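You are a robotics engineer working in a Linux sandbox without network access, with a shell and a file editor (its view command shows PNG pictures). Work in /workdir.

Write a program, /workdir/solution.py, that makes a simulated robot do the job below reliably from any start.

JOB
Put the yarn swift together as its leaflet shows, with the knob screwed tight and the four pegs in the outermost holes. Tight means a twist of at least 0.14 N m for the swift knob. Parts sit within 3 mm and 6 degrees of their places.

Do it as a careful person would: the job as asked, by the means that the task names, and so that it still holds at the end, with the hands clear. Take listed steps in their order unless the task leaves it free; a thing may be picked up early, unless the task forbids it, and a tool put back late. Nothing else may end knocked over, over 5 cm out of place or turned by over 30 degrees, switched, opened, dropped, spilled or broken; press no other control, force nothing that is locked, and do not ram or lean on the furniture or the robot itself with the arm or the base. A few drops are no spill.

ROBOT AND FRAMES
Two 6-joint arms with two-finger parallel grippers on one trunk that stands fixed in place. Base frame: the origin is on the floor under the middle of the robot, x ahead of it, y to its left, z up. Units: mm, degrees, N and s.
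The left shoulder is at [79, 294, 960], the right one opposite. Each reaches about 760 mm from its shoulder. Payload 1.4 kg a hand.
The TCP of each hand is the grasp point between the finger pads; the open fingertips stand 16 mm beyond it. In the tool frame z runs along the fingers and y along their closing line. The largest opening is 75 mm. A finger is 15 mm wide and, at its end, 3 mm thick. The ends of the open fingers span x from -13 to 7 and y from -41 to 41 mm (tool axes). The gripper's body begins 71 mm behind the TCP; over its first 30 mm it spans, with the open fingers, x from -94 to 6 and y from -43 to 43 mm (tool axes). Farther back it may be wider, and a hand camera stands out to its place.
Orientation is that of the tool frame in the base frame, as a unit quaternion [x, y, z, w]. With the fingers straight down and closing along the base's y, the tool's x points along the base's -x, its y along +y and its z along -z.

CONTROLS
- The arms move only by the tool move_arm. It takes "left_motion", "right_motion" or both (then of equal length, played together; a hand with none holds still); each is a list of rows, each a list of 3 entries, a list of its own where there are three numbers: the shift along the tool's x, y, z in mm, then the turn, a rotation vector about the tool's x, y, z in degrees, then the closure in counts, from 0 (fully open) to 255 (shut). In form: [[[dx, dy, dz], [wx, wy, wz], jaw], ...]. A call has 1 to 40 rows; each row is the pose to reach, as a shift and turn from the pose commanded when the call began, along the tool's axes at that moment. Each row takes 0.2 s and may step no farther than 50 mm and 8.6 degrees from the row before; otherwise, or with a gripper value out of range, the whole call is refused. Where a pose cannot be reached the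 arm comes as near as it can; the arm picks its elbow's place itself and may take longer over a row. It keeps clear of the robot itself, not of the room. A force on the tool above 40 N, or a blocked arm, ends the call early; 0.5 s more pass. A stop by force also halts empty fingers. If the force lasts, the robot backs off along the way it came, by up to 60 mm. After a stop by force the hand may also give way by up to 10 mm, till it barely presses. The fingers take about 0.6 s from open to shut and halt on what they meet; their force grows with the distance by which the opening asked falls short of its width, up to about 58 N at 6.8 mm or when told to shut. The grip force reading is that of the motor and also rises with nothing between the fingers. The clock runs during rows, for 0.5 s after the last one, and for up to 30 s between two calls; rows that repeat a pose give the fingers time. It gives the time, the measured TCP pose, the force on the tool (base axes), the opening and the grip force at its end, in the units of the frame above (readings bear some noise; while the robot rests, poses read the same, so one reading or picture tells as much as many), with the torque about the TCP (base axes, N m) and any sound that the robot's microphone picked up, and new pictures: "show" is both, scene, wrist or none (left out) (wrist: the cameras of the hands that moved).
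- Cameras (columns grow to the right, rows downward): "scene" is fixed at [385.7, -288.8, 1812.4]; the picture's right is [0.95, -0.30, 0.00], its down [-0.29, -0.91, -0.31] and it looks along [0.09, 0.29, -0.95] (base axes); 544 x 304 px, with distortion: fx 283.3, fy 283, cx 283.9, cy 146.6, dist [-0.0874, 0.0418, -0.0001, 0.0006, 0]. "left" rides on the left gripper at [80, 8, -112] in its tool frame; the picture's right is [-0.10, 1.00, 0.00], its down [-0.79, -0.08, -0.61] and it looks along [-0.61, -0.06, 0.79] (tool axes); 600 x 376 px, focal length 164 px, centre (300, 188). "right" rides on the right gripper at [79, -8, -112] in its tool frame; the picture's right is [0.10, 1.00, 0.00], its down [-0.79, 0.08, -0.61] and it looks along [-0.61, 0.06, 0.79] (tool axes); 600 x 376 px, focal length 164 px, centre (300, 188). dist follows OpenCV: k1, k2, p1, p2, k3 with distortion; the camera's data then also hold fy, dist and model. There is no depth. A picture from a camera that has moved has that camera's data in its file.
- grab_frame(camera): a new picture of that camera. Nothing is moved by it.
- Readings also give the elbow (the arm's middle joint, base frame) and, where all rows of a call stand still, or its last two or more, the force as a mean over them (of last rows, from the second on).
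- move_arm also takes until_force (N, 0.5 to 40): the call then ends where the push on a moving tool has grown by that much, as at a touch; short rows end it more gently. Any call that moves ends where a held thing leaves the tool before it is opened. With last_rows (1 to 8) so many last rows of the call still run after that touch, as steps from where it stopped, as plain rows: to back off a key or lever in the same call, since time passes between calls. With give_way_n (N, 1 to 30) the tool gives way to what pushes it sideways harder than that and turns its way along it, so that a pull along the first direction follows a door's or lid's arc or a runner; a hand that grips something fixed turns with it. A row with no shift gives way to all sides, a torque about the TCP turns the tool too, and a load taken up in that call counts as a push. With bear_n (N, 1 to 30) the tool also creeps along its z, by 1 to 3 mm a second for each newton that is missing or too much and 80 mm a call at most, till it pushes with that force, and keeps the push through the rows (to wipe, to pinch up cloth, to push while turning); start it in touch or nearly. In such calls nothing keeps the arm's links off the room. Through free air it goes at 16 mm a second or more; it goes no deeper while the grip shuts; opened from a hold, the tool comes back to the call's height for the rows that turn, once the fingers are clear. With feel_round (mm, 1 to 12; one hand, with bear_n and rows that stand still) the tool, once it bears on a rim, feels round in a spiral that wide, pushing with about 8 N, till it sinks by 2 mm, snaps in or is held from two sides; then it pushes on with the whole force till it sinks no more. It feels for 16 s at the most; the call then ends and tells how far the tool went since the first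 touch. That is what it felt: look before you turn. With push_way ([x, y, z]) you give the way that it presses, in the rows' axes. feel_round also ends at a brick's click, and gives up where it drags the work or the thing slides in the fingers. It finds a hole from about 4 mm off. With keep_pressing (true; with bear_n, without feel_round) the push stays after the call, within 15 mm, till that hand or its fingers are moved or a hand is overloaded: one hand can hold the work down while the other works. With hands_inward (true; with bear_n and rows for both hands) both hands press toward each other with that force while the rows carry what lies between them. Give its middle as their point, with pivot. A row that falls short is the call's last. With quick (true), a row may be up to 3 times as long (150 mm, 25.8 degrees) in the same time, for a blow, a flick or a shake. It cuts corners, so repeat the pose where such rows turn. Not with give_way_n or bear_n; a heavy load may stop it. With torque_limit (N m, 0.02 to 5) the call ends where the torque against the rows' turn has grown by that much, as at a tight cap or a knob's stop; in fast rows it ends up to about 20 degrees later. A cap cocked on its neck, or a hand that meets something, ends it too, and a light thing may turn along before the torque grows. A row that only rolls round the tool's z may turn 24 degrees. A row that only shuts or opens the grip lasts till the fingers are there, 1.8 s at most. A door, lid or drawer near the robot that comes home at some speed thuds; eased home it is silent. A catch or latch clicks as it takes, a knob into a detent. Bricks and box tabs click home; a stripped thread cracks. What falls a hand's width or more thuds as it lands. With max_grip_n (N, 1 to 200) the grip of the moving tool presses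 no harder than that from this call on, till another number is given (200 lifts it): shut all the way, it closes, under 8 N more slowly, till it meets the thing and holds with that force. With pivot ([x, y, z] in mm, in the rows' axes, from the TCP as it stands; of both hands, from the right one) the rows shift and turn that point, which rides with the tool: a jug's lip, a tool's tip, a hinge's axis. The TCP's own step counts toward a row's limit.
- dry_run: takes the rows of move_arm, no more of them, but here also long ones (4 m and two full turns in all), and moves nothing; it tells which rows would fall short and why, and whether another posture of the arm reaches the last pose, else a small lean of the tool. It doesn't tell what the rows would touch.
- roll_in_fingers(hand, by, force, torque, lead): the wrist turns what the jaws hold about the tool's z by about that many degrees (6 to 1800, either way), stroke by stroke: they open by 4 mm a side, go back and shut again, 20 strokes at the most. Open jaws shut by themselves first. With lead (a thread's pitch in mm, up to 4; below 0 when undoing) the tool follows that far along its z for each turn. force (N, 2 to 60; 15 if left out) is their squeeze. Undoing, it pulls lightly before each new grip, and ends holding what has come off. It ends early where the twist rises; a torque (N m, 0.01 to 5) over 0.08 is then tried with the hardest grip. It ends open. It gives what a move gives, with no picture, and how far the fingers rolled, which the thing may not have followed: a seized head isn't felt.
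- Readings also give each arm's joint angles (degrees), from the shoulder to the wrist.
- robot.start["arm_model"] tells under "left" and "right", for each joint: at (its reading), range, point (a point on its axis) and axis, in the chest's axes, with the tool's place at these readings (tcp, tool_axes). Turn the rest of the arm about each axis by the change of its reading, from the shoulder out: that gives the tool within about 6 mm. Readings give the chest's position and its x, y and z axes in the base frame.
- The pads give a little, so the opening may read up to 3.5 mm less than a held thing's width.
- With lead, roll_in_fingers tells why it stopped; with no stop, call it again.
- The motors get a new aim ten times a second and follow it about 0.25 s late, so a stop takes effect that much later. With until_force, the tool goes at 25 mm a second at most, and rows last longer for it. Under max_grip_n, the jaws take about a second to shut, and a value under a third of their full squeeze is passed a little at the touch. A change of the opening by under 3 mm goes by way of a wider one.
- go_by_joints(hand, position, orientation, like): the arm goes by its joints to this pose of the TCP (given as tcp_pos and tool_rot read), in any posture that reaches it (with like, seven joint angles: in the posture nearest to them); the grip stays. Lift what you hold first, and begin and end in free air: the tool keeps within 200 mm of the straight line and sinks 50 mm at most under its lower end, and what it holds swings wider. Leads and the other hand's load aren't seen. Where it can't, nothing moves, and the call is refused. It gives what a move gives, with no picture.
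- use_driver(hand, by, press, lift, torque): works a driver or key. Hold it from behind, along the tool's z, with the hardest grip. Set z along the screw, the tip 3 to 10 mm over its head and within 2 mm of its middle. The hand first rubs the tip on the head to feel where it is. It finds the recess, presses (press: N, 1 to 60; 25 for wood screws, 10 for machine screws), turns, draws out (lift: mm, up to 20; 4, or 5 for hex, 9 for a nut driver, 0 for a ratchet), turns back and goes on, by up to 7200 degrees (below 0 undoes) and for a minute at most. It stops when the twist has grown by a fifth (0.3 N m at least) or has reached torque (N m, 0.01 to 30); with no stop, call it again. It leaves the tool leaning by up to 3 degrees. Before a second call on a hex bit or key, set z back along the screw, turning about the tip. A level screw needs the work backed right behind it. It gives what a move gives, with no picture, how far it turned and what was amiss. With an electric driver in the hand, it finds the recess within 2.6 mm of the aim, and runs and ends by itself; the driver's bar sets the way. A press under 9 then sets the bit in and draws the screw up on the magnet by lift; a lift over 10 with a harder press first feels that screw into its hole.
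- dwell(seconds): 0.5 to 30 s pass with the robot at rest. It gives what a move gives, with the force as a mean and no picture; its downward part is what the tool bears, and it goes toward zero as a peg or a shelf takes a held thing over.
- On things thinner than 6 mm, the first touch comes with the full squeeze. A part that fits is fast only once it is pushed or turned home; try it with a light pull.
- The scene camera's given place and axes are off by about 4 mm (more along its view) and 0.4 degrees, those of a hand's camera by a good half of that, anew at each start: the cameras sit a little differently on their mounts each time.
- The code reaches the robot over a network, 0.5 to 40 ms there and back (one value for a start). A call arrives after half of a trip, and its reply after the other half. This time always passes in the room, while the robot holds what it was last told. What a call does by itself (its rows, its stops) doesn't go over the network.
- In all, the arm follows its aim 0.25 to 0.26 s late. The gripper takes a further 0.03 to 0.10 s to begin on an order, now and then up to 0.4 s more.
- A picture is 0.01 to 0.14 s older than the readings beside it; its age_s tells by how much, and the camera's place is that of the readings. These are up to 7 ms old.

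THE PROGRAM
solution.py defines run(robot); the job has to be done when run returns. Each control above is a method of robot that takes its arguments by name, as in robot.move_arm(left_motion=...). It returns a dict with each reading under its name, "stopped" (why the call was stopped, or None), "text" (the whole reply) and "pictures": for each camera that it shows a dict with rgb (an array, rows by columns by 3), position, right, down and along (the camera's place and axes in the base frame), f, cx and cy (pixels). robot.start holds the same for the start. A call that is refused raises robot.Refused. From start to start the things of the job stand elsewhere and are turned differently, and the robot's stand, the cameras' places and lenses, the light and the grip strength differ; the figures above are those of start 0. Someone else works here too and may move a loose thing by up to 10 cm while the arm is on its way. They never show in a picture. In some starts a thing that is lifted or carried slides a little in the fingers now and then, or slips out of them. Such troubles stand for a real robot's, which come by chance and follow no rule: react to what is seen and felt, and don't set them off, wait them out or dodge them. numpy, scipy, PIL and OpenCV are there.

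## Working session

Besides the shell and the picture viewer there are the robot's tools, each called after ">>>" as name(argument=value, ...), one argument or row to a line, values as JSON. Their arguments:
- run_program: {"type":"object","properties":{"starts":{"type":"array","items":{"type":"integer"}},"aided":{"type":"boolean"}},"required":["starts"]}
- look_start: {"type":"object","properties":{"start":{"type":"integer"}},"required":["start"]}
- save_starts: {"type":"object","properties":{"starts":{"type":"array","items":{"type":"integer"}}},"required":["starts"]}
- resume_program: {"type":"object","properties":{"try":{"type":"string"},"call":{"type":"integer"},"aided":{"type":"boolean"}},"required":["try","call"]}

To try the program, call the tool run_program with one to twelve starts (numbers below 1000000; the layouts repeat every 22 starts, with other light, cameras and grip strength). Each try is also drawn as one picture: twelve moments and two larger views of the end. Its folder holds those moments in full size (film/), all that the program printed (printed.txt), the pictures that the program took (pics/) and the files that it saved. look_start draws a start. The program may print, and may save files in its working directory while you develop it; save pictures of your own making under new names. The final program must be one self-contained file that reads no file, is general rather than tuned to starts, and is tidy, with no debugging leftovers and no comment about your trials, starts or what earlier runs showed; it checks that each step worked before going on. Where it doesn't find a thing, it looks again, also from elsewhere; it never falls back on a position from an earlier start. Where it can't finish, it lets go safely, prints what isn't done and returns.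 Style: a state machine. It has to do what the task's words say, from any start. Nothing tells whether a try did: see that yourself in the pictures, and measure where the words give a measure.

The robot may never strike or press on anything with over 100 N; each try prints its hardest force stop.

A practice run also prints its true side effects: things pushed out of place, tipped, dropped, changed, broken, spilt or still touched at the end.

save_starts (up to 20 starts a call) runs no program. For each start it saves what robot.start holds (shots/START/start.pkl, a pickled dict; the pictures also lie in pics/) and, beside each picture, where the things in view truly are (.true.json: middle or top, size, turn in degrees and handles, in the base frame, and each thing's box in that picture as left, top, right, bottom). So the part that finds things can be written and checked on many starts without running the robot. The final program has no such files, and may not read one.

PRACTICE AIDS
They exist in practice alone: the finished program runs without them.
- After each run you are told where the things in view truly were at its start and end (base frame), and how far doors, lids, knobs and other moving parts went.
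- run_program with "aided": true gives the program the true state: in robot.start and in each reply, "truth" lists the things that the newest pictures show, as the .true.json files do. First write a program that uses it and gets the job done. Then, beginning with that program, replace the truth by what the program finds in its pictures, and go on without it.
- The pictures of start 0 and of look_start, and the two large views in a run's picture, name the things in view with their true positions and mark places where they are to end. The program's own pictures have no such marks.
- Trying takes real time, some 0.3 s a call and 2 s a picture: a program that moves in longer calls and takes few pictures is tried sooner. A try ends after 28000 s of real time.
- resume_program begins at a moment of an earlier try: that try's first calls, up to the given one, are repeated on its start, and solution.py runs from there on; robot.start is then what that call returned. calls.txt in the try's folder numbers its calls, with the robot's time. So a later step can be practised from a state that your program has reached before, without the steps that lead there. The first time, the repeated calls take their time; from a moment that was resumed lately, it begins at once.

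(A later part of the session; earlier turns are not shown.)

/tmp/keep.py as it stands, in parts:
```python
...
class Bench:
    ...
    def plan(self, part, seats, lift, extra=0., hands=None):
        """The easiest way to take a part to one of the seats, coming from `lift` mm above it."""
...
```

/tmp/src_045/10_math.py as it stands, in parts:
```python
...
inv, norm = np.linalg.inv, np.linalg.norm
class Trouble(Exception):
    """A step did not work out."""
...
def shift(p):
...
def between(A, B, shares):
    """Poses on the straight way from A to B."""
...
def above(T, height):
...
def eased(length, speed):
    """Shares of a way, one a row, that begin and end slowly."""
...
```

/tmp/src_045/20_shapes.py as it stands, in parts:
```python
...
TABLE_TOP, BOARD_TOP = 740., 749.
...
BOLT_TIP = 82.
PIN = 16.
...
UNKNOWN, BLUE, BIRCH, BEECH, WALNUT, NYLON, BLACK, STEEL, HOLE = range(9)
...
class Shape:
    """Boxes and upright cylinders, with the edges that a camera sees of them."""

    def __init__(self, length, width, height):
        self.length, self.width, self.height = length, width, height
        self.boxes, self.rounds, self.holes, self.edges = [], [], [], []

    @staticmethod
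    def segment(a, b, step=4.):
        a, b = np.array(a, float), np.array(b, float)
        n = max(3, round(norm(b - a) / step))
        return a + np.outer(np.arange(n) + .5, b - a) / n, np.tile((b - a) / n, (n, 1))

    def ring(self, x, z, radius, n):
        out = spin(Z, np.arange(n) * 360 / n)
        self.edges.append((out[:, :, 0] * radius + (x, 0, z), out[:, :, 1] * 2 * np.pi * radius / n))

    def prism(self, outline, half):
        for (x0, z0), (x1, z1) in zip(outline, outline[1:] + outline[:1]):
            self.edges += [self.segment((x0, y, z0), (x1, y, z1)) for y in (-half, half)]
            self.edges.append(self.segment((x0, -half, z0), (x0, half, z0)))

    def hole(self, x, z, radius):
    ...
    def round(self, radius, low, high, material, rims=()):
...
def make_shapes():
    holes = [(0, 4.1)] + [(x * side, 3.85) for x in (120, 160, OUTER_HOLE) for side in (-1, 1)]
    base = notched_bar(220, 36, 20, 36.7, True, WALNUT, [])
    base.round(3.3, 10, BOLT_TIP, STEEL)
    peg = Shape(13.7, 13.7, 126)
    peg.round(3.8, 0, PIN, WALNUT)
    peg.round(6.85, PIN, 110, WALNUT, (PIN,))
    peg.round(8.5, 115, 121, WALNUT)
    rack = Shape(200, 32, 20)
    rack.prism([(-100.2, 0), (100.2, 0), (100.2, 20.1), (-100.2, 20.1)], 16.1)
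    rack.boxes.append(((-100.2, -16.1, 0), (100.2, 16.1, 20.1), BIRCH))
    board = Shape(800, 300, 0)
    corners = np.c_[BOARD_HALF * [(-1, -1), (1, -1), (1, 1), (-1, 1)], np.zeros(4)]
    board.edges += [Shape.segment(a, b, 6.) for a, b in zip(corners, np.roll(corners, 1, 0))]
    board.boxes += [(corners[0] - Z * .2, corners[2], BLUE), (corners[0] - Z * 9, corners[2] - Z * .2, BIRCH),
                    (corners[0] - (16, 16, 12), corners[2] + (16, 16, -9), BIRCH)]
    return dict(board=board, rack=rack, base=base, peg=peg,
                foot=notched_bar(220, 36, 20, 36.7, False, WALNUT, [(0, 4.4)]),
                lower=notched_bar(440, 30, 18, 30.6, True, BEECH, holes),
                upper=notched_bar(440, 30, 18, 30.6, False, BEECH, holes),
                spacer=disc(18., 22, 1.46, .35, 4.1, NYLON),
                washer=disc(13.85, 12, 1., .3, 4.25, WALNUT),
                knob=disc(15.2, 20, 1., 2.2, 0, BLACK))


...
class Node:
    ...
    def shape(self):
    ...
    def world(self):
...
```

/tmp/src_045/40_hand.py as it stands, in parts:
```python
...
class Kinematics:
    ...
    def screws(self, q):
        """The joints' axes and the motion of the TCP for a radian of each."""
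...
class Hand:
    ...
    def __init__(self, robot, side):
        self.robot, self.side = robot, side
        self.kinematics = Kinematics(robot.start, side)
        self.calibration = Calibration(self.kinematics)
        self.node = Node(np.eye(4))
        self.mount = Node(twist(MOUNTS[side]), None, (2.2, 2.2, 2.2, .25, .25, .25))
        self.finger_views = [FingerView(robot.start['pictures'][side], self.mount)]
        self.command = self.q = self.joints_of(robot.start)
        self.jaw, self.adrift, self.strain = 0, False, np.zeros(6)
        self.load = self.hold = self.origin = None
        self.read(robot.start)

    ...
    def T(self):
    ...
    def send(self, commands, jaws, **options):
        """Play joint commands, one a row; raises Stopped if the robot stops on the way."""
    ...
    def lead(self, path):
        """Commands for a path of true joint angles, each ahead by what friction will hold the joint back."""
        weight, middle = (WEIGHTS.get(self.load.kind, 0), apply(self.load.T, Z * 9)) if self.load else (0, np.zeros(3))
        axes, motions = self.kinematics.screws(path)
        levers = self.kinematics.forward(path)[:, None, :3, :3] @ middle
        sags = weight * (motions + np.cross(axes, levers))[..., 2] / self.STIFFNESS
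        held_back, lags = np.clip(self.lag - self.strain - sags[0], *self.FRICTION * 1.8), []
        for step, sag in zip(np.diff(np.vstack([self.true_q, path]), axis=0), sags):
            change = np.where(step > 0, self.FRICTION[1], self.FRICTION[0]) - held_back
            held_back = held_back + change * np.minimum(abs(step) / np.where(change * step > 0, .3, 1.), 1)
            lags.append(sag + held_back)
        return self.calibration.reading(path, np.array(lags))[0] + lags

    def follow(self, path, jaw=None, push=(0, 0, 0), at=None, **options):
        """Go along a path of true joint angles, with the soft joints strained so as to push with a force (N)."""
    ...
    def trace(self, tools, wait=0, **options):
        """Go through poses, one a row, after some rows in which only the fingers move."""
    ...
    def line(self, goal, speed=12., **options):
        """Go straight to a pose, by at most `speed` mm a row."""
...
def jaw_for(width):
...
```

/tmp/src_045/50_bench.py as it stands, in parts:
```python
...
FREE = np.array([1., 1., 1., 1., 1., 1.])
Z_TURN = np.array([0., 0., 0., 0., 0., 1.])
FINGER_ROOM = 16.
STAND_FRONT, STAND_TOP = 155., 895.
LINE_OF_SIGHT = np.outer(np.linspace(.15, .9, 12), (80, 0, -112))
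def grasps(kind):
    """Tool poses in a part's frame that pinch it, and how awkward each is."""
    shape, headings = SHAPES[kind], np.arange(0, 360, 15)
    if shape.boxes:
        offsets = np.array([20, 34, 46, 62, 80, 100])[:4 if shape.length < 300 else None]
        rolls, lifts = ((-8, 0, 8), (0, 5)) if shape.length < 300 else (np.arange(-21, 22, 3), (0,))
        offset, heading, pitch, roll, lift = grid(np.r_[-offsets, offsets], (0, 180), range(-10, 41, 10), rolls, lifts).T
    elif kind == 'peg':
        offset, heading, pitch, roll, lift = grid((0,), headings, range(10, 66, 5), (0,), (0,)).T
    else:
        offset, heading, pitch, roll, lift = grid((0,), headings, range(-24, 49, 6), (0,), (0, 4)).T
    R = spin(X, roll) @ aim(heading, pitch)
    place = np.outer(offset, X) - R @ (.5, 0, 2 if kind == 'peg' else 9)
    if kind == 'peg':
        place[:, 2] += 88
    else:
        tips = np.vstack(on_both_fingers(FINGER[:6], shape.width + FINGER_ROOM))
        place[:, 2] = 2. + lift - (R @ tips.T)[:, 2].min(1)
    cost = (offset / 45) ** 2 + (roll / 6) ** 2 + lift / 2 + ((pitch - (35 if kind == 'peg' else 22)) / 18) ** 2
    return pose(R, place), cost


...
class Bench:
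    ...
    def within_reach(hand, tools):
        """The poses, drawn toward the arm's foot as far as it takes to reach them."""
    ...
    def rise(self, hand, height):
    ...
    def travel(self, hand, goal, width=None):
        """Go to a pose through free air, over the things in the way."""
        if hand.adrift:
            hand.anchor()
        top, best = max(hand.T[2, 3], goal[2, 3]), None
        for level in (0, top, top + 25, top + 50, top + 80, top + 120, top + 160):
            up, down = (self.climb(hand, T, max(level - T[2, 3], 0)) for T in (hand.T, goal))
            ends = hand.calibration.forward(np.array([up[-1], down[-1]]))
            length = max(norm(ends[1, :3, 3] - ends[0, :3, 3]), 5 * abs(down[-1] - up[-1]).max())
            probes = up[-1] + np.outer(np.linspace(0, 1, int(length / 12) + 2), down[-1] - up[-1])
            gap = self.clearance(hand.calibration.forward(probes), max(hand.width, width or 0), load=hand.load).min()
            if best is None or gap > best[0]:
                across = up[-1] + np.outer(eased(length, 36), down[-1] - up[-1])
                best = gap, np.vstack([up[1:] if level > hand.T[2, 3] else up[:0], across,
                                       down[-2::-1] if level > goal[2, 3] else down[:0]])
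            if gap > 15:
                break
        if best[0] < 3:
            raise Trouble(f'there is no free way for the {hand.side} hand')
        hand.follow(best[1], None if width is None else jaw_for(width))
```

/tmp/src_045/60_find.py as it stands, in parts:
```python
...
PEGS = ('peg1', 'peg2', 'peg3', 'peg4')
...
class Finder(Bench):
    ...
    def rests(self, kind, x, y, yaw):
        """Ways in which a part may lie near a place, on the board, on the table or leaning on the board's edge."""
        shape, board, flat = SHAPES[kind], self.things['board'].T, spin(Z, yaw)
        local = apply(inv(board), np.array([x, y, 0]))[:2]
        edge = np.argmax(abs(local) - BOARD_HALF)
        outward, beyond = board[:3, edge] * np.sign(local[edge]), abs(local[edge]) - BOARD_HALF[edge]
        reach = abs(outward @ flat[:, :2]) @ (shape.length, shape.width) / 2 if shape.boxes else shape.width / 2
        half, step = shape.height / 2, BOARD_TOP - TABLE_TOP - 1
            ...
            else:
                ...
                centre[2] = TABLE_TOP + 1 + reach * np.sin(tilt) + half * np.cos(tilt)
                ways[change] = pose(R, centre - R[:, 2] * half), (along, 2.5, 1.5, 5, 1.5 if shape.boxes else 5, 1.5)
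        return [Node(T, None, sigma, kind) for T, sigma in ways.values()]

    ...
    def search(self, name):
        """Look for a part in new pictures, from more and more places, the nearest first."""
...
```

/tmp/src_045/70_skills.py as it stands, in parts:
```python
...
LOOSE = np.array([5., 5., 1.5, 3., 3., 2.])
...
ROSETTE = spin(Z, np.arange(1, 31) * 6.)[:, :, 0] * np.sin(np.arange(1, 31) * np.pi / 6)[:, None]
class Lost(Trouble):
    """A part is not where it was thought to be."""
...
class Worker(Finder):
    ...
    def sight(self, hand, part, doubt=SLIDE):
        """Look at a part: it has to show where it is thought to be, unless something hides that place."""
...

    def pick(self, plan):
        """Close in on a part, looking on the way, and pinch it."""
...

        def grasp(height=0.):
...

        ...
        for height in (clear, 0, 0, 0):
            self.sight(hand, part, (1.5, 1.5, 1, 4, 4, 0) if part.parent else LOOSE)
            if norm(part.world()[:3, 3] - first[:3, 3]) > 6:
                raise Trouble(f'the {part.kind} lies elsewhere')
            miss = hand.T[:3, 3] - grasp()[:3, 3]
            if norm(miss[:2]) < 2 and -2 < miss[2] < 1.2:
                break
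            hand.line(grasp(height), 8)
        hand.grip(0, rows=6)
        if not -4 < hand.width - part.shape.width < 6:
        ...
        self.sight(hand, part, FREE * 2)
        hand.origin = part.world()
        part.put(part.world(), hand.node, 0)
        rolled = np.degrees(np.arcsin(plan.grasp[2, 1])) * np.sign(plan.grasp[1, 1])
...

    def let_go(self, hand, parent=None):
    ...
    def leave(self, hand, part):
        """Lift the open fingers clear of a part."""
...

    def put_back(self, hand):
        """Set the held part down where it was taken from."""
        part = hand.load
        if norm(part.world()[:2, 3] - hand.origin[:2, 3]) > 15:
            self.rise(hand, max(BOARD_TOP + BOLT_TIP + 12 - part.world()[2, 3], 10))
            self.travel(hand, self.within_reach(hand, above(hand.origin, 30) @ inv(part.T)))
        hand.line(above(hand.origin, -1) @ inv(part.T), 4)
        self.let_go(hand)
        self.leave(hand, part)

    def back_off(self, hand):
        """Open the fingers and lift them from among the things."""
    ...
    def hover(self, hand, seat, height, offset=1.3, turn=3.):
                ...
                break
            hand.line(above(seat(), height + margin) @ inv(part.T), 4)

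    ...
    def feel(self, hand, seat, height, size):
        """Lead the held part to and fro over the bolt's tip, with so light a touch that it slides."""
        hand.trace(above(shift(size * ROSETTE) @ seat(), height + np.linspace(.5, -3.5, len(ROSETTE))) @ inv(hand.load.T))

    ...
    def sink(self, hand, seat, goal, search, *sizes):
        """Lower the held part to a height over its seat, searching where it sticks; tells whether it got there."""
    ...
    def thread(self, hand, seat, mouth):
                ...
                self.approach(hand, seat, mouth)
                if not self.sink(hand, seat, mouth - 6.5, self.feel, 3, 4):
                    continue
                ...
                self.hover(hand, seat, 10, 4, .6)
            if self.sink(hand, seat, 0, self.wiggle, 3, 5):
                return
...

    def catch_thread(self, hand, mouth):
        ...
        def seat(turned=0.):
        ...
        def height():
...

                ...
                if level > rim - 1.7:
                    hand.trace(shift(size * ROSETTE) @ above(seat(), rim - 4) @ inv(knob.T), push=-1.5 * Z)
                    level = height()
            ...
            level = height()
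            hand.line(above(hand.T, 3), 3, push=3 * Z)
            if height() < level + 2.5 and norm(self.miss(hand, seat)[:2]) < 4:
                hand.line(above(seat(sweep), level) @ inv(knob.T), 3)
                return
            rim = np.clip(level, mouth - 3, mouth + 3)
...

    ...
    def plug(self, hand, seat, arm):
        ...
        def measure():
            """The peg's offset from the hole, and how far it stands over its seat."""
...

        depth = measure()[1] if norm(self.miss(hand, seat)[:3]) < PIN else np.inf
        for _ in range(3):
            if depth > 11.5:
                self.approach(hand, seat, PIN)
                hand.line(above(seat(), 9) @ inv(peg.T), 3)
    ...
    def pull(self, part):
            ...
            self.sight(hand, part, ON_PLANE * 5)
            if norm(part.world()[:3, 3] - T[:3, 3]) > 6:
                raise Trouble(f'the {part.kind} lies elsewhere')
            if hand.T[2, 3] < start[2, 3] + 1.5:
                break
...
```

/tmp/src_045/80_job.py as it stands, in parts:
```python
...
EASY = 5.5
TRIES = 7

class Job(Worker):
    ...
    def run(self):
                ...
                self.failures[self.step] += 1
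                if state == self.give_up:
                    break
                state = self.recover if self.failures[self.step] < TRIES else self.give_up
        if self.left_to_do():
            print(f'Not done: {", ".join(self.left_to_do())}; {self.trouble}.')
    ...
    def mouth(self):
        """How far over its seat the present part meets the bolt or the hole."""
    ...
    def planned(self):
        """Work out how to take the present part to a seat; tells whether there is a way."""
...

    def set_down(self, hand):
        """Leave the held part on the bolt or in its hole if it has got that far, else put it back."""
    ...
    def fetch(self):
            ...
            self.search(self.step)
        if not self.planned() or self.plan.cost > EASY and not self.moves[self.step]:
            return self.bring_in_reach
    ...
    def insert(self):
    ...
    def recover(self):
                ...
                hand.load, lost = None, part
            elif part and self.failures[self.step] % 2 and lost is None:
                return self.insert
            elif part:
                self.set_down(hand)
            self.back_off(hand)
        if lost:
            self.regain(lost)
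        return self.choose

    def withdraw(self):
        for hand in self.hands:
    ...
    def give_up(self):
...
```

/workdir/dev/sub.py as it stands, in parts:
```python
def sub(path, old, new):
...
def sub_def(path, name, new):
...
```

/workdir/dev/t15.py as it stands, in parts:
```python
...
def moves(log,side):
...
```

View /workdir/v/s.png

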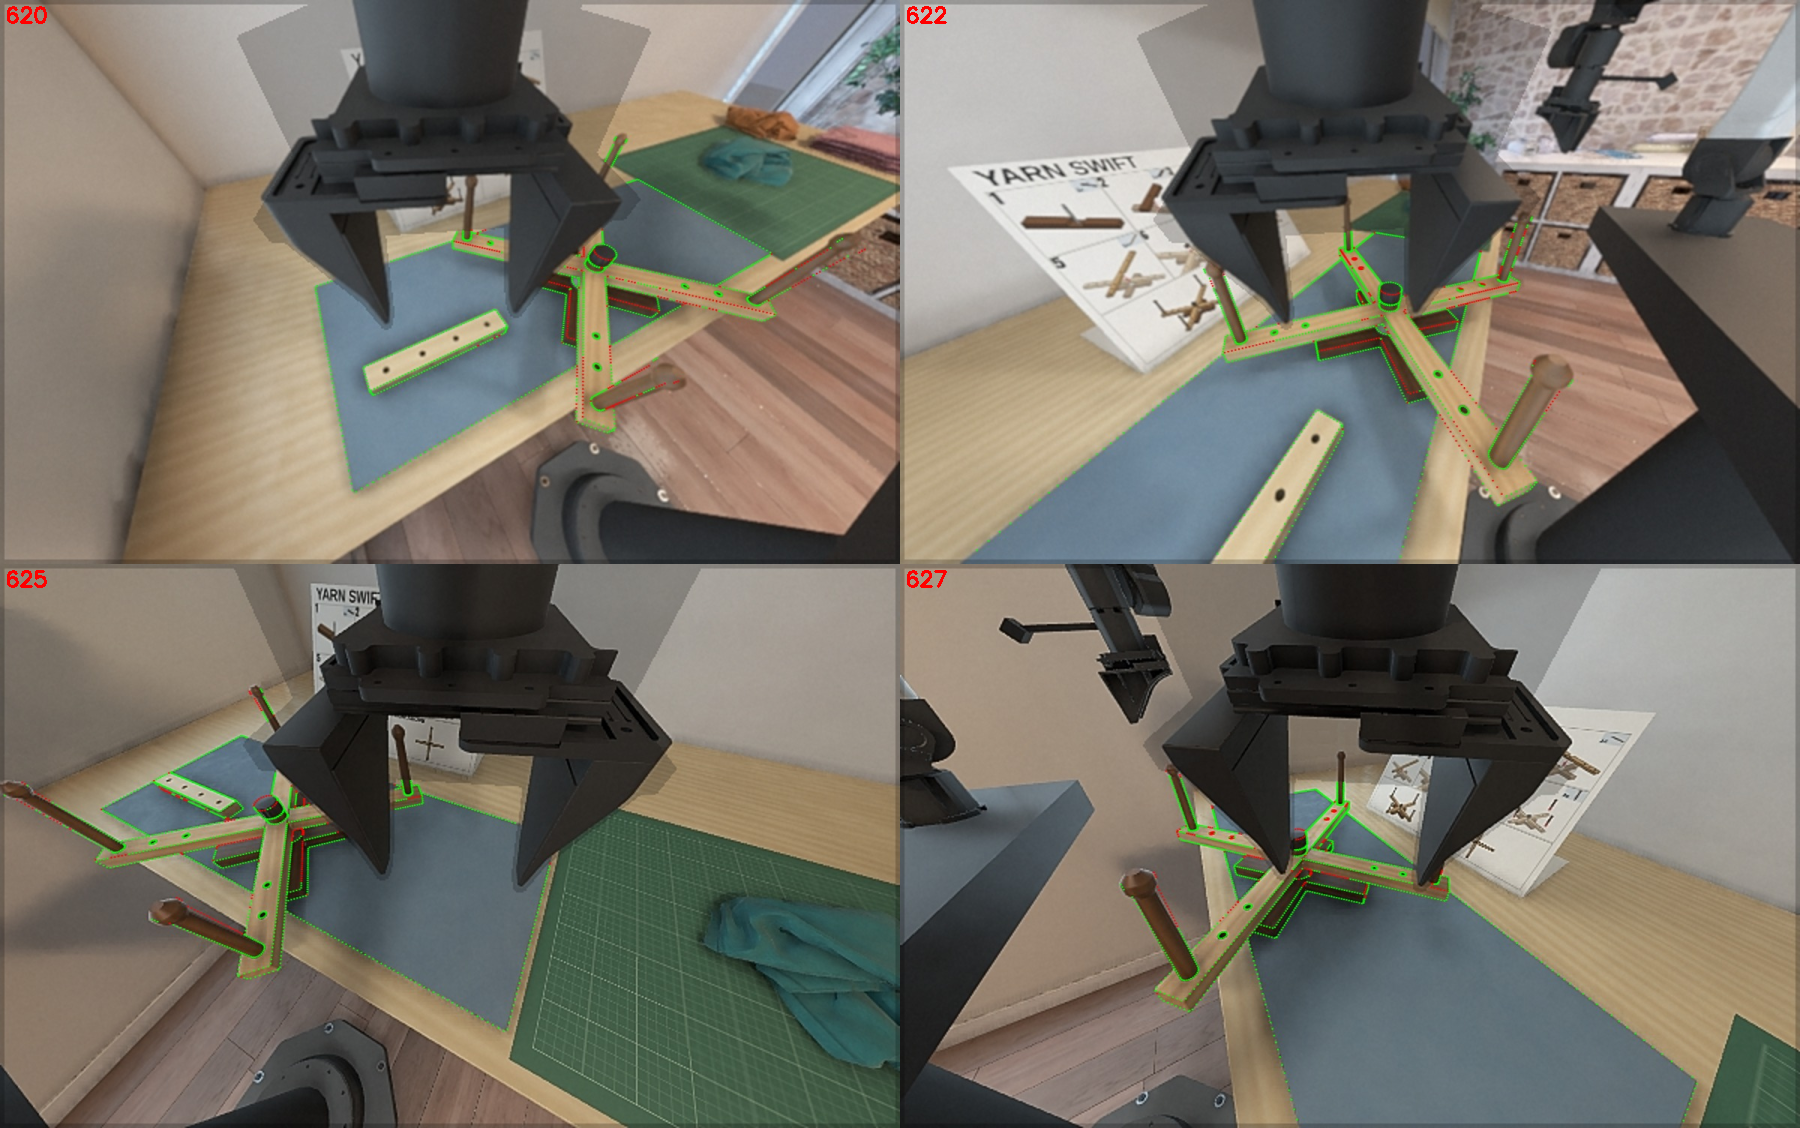

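```bash
cd /workdir && cat dev/sub.py && python - <<'EOF'
import sys; sys.path.insert(0,'dev')
from sub import sub, sub_def
S='src/20_shapes.py'; H='src/40_hand.py'; B='src/50_bench.py'; F='src/60_find.py'; K='src/70_skills.py'; J='src/80_job.py'
sub(S,"""    peg.round(6.85, PIN, 110, WALNUT, (PIN,))
    peg.round(8.5, 115, 121, WALNUT)
""","""    peg.round(7, PIN, 54, WALNUT, (PIN,))
    for radius, low, high in ((6.65, 54, 71), (6.2, 71, 86), (5.85, 86, 109), (8.4, 113, 121)):
        peg.round(radius, low, high, WALNUT)
""")
# bias
sub(H,"""        self.jaw, self.adrift, self.strain = 0, False, np.zeros(6)
""","""        self.jaw, self.adrift, self.strain, self.bias = 0, False, np.zeros(6), np.zeros(6)
""")
sub(H,"""        sags = weight * (motions + np.cross(axes, levers))[..., 2] / self.STIFFNESS
""","""        sags = weight * (motions + np.cross(axes, levers))[..., 2] / self.STIFFNESS + self.bias
""")
sub_def(H,'follow','''    def follow(self, path, jaw=None, push=(0, 0, 0), at=None, trim=0., **options):
        """Go along a path of true joint angles, with the soft joints strained so as to push with a force (N).

        Of what the tool then falls short, the share `trim` (one for each world axis) is made up for from now on.
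        """
        axes, motions = self.kinematics.screws(path)
        moment = np.zeros(3) if at is None else np.cross(at - self.T[:3, 3], push)
        strain = (motions @ push + axes @ moment) / self.STIFFNESS
        self.bias = self.bias * np.exp(-abs(path[-1] - self.true_q).max() / 100)
        commands, jaws = self.lead(path) + strain, np.broadcast_to(self.jaw if jaw is None else jaw, len(path))
        self.strain = strain[-1]
        self.send([*commands, commands[-1]], [*jaws, jaws[-1]], **options)
        rates = np.c_[np.radians(motions[-1]), axes[-1]]
        self.bias = np.clip(self.bias + ((path[-1] - self.true_q) @ rates * trim) @ inv(rates), -.6, .6)
''')
sub(B,"""FINGER_ROOM = 16.
""","""IN_AIR, SLIDING = .3, np.array([.5, .5, 0, 0, 0, 0])
FINGER_ROOM = 16.
""")
sub(B,"""        hand.follow(best[1], None if width is None else jaw_for(width))""","""        hand.follow(best[1], None if width is None else jaw_for(width), trim=IN_AIR)""")
sub(B,"""        offsets = np.array([20, 34, 46, 62, 80, 100])[""","""        offsets = np.array([20, 34, 46, 62, 80])[""")
sub(F,"""(along, 2.5, 1.5, 5, 1.5 if shape.boxes else 5, 1.5)""","""(along, 2.5, 1.5, *((5, 1.5) if shape.boxes else (8, 8)), 1.5)""")
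sub(K,"""            self.sight(hand, part, (1.5, 1.5, 1, 4, 4, 0) if part.parent else LOOSE)
            if norm(part.world()[:3, 3] - first[:3, 3]) > 6:
                raise Trouble(f'the {part.kind} lies elsewhere')
""","""            self.sight(hand, part, FREE * 1.5 if part.parent else LOOSE)
            self.check_place(part, first)
""")
sub(K,"""            if norm(part.world()[:3, 3] - T[:3, 3]) > 6:
                raise Trouble(f'the {part.kind} lies elsewhere')
""","""            self.check_place(part, T)
""")
sub(K,"""    def pick(self, plan):""",'''    @staticmethod
    def check_place(part, planned):
        """Give a plan up if the part turns out to lie elsewhere; if far off, it has to be sought anew."""
        moved = norm(part.world()[:3, 3] - planned[:3, 3])
        if moved > 6:
            raise Lost(part) if moved > 20 else Trouble(f'the {part.kind} lies elsewhere')

    def pick(self, plan):''')
sub(K,"""            hand.line(grasp(height), 8)
""","""            hand.line(grasp(height), 8, trim=IN_AIR)
""")
sub(K,"""        hand.origin = part.world()
""","""        hand.origin = hand.T
""")
sub_def(K,'put_back','''    def put_back(self, hand):
        """Set the held part down where it was taken from."""
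        part = hand.load
        if norm(hand.T[:2, 3] - hand.origin[:2, 3]) > 15:
            self.rise(hand, max(BOARD_TOP + BOLT_TIP + 12 - part.world()[2, 3], 10))
            self.travel(hand, self.within_reach(hand, above(hand.origin, 30)))
        hand.trace(between(hand.T, hand.origin, eased(40, 4)))
        self.let_go(hand)
        self.leave(hand, part)
''')
sub(K,"""            hand.line(above(seat(), height + margin) @ inv(part.T), 4)""","""            hand.line(above(seat(), height + margin) @ inv(part.T), 4, trim=IN_AIR)""")
sub(K,"""        hand.trace(above(shift(size * ROSETTE) @ seat(), height + np.linspace(.5, -3.5, len(ROSETTE))) @ inv(hand.load.T))""",
"""        heights = height + np.linspace(.5, -3.5, len(ROSETTE))
        hand.trace(above(shift(size * ROSETTE) @ seat(), heights) @ inv(hand.load.T), trim=SLIDING)""")
sub_def(K,'sink','''    def sink(self, hand, seat, goal, search, sizes, slack=0.):
        """Lower the held part to a height over its seat, searching where it sticks; tells whether it got there.

        Each search adds some slack to the height that will do.
        """
        for searches, size in enumerate((*sizes, None)):
            hand.line(above(seat(), goal - 3) @ inv(hand.load.T), 4)
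            self.sight(hand, hand.load)
            miss = self.miss(hand, seat)
            if norm(miss[:2]) > 7:
                break
            if miss[2] < goal + 2.5 + slack * searches:
                return True
            if size:
                search(hand, seat, miss[2], size)
        return False
''')
sub(K,"self.feel, 3, 4)","self.feel, (3, 4))")
sub(K,"self.wiggle, 3, 5)","self.wiggle, (3, 5), 1.7)")
sub(K,"""@ inv(knob.T), push=-1.5 * Z)""","""@ inv(knob.T), push=-1.5 * Z, trim=SLIDING)""")
sub(K,"""            hand.line(above(hand.T, 3), 3, push=3 * Z)
            if height() < level + 2.5 and norm(self.miss(hand, seat)[:2]) < 4:
                hand.line(above(seat(sweep), level) @ inv(knob.T), 3)
""","""            hand.trace(above(hand.T, 3 * eased(3, 3)), push=3 * Z)
            if height() < level + 2.5 and norm(self.miss(hand, seat)[:2]) < 4:
                hand.trace(above(seat(sweep), [level]) @ inv(knob.T))
""")
sub(K,"""                    depth = measure()[1]
                    if depth < 2 + push / 3:
                        return
""","""                    depth = measure()[1]
                    if depth < push:
                        return
""")
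sub(J,"TRIES = 7","TRIES = 10")
sub(J,"self.plan.cost > EASY and not self.moves[self.step]:","self.plan.cost > EASY + 7 * self.moves[self.step]:")
sub_def(J,'set_down','''    def entered(self, hand):
        """Whether the held part has got onto the bolt or into its hole."""
        miss = self.miss(hand, self.seat)
        return norm(miss[:2]) < 5 and miss[2] < self.mouth() - 5
''')
sub(J,"""            elif part and self.failures[self.step] % 2 and lost is None:
                return self.insert
            elif part:
                self.set_down(hand)
""","""            elif part and self.failures[self.step] % 2 and lost is None:
                return self.insert
            elif part and self.entered(hand) and self.step != 'knob':
                self.let_go(hand, self.holder)
                return self.verify
            elif part and self.step in PEGS:
                return self.insert
            elif part:
                self.put_back(hand)
""")
EOF
sed -n '/def recover/,$p' src/80_job.py
```

```text
def sub(path, old, new):
    s = open(path).read(); assert s.count(old) == 1, (path, old, s.count(old)); open(path, 'w').write(s.replace(old, new))
def sub_def(path, name, new):
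    "replace a method (4-space indent) by name"
    import re
    s = open(path).read(); m = re.search(r'^    def ' + name + r'\(.*?(?=^    def |^    @|^    # |^\S|\Z)', s, re.S | re.M); assert m, name
    open(path, 'w').write(s[:m.start()] + new.strip('\n') + '\n' + ('\n' if m.end() < len(s) else '') + ('\n' if m.end() < len(s) and s[m.end()] != ' ' else '') + s[m.end():])
    def recover(self):
        """After a trouble: go on with a part that is still held, else draw back and find what is lost."""
        lost = self.trouble.part if isinstance(self.trouble, Lost) else None
        for hand in self.hands:
            part = hand.load
            if part and hand.width < part.shape.width - 6:
                part.put(upright(above(part.world(), BOARD_TOP - part.world()[2, 3])), None, 0)
                hand.load, lost = None, part
            elif part and self.failures[self.step] % 2 and lost is None:
                return self.insert
            elif part and self.entered(hand) and self.step != 'knob':
                self.let_go(hand, self.holder)
                return self.verify
            elif part and self.step in PEGS:
                return self.insert
            elif part:
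                self.put_back(hand)
            self.back_off(hand)
        if lost:
            self.regain(lost)
        return self.choose

    def withdraw(self):
        for hand in self.hands:
            self.park(hand)

    def give_up(self):
        for hand in self.hands:
            if hand.load:
                self.set_down(hand)
            self.back_off(hand)
        return self.withdraw()


def run(robot):
    Job(robot).run()
```

```bash
cd /workdir && python - <<'EOF'
import sys; sys.path.insert(0,'dev')
from sub import sub, sub_def
J='src/80_job.py'
sub(J," and self.step != 'knob':\n                self.let_go",":\n                self.let_go")
sub_def(J,'give_up','''    def give_up(self):
        """Leave a held part on the bolt or in its hole if it has got that far, else put it back."""
        for hand in self.hands:
            part = hand.load
            if part and self.entered(hand):
                self.let_go(hand, self.holder)
                self.leave(hand, part)
            elif part:
                self.put_back(hand)
            self.back_off(hand)
        return self.withdraw
''')
sub(J,"""                if state == self.give_up:
                    break
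                state = self.recover if self.failures[self.step] < TRIES else self.give_up
""","""                spare = TRIES - self.failures[self.step]
                state = self.recover if spare > 0 else self.give_up if spare > -4 else None
""")
EOF
tail -32 src/80_job.py; dev/mk dev/head.py dev/full.py; FROM=387 WATCH="[389,391,393,395,398]" python dev/rp.py 045_start1 dev/xfail.py 2>&1 | tail -12; cat /tmp/rp/x_start1/log.txt | cut -c1-150
```

```text
                return self.insert
            elif part and self.entered(hand):
                self.let_go(hand, self.holder)
                return self.verify
            elif part and self.step in PEGS:
                return self.insert
            elif part:
                self.put_back(hand)
            self.back_off(hand)
        if lost:
            self.regain(lost)
        return self.choose

    def withdraw(self):
        for hand in self.hands:
            self.park(hand)

    def give_up(self):
        """Leave a held part on the bolt or in its hole if it has got that far, else put it back."""
        for hand in self.hands:
            part = hand.load
            if part and self.entered(hand):
                self.let_go(hand, self.holder)
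                self.leave(hand, part)
            elif part:
                self.put_back(hand)
            self.back_off(hand)
        return self.withdraw


def run(robot):
    Job(robot).run()
    self.pick(self.plan)
    ~~~~~~~~~^^^^^^^^^^^
  File "/workdir/solution.py", line 1356, in pick
    self.travel(hand, grasp(clear + 22), part.shape.width + FINGER_ROOM)
    ~~~~~~~~~~~^^^^^^^^^^^^^^^^^^^^^^^^^^^^^^^^^^^^^^^^^^^^^^^^^^^^^^^^^
  File "/workdir/solution.py", line 1071, in travel
    hand.follow(best[1], None if width is None else jaw_for(width), trim=IN_AIR)
    ~~~~~~~~~~~^^^^^^^^^^^^^^^^^^^^^^^^^^^^^^^^^^^^^^^^^^^^^^^^^^^^^^^^^^^^^^^^^
  File "/workdir/solution.py", line 838, in follow
    self.bias = self.bias * np.exp(-abs(path[-1] - self.true_q).max() / 100)
                ^^^^^^^^^
AttributeError: 'Hand' object has no attribute 'bias'
== 387 t686.8 fetch peg4
 387   planned peg r c 1.4 off   1 z90 pitch 50 roll  0 seat 5
```

```bash
cd /workdir && echo "Hand.bias = np.zeros(6)" >> dev/head.py && dev/mk dev/head.py dev/full.py; FROM=361 WATCH="[389,391,393,395,398,409]" python dev/rp.py 045_start1 dev/xfail.py 2>&1 | tail -3 | cut -c1-200; cat /tmp/rp/x_start1/log.txt | cut -c1-170
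```

```text
replay ends at 381 grab_frame
== 361 t638.5 fetch peg3
 361   planned peg r c 0.6 off   1 z90 pitch 40 roll  0 seat18
 365 r pick      0.97 [473. 142. 921.] F[4. 5. 1.] w29.9 peg 0.90/47 [472.3 144.7 816. ] y-90.5 t0.0
 367 r pick      0.98 [471. 144. 904.] F[4. 4. 1.] w29.9 peg 1.00/52 [472.3 144.8 816. ] y-90.4 t0.1
 369 r pick      0.97 [471. 145. 846.] F[-2. -3. -0.] w29.9 peg 1.00/60 [472.3 144.9 816. ] y-90.4 t0.1
 371 r pick      0.97 [470. 145. 843.] F[-2. -2.  1.] w29.9 peg 1.00/60 [472.4 145.  816. ] y-90.5 t0.1
 373 r pick      0.96 [470. 145. 843.] F[-2. -3.  1.] w14.0 peg 0.98/33 [472.2 145.  816. ] y-90.5 t0.1
== 373 t661.0 insert peg3
 377 r hover     0.96 [ 414. -328.  921.] F[0. 0. 2.] w14.0 peg 0.83/36 [ 413.8 -329.9  894.3] y164.6 t0.3 miss[ 0.2  0.2 -0.1][ 0.8  0.4 37.7]
 379 r hover     0.95 [ 414. -328.  908.] F[ 0. -1.  1.] w14.0 peg 0.87/35 [ 414.  -330.4  881.4] y164.4 t0.2 miss[ 0.2  0.1 -0.1][ 1.4  0.9 24.6]
```

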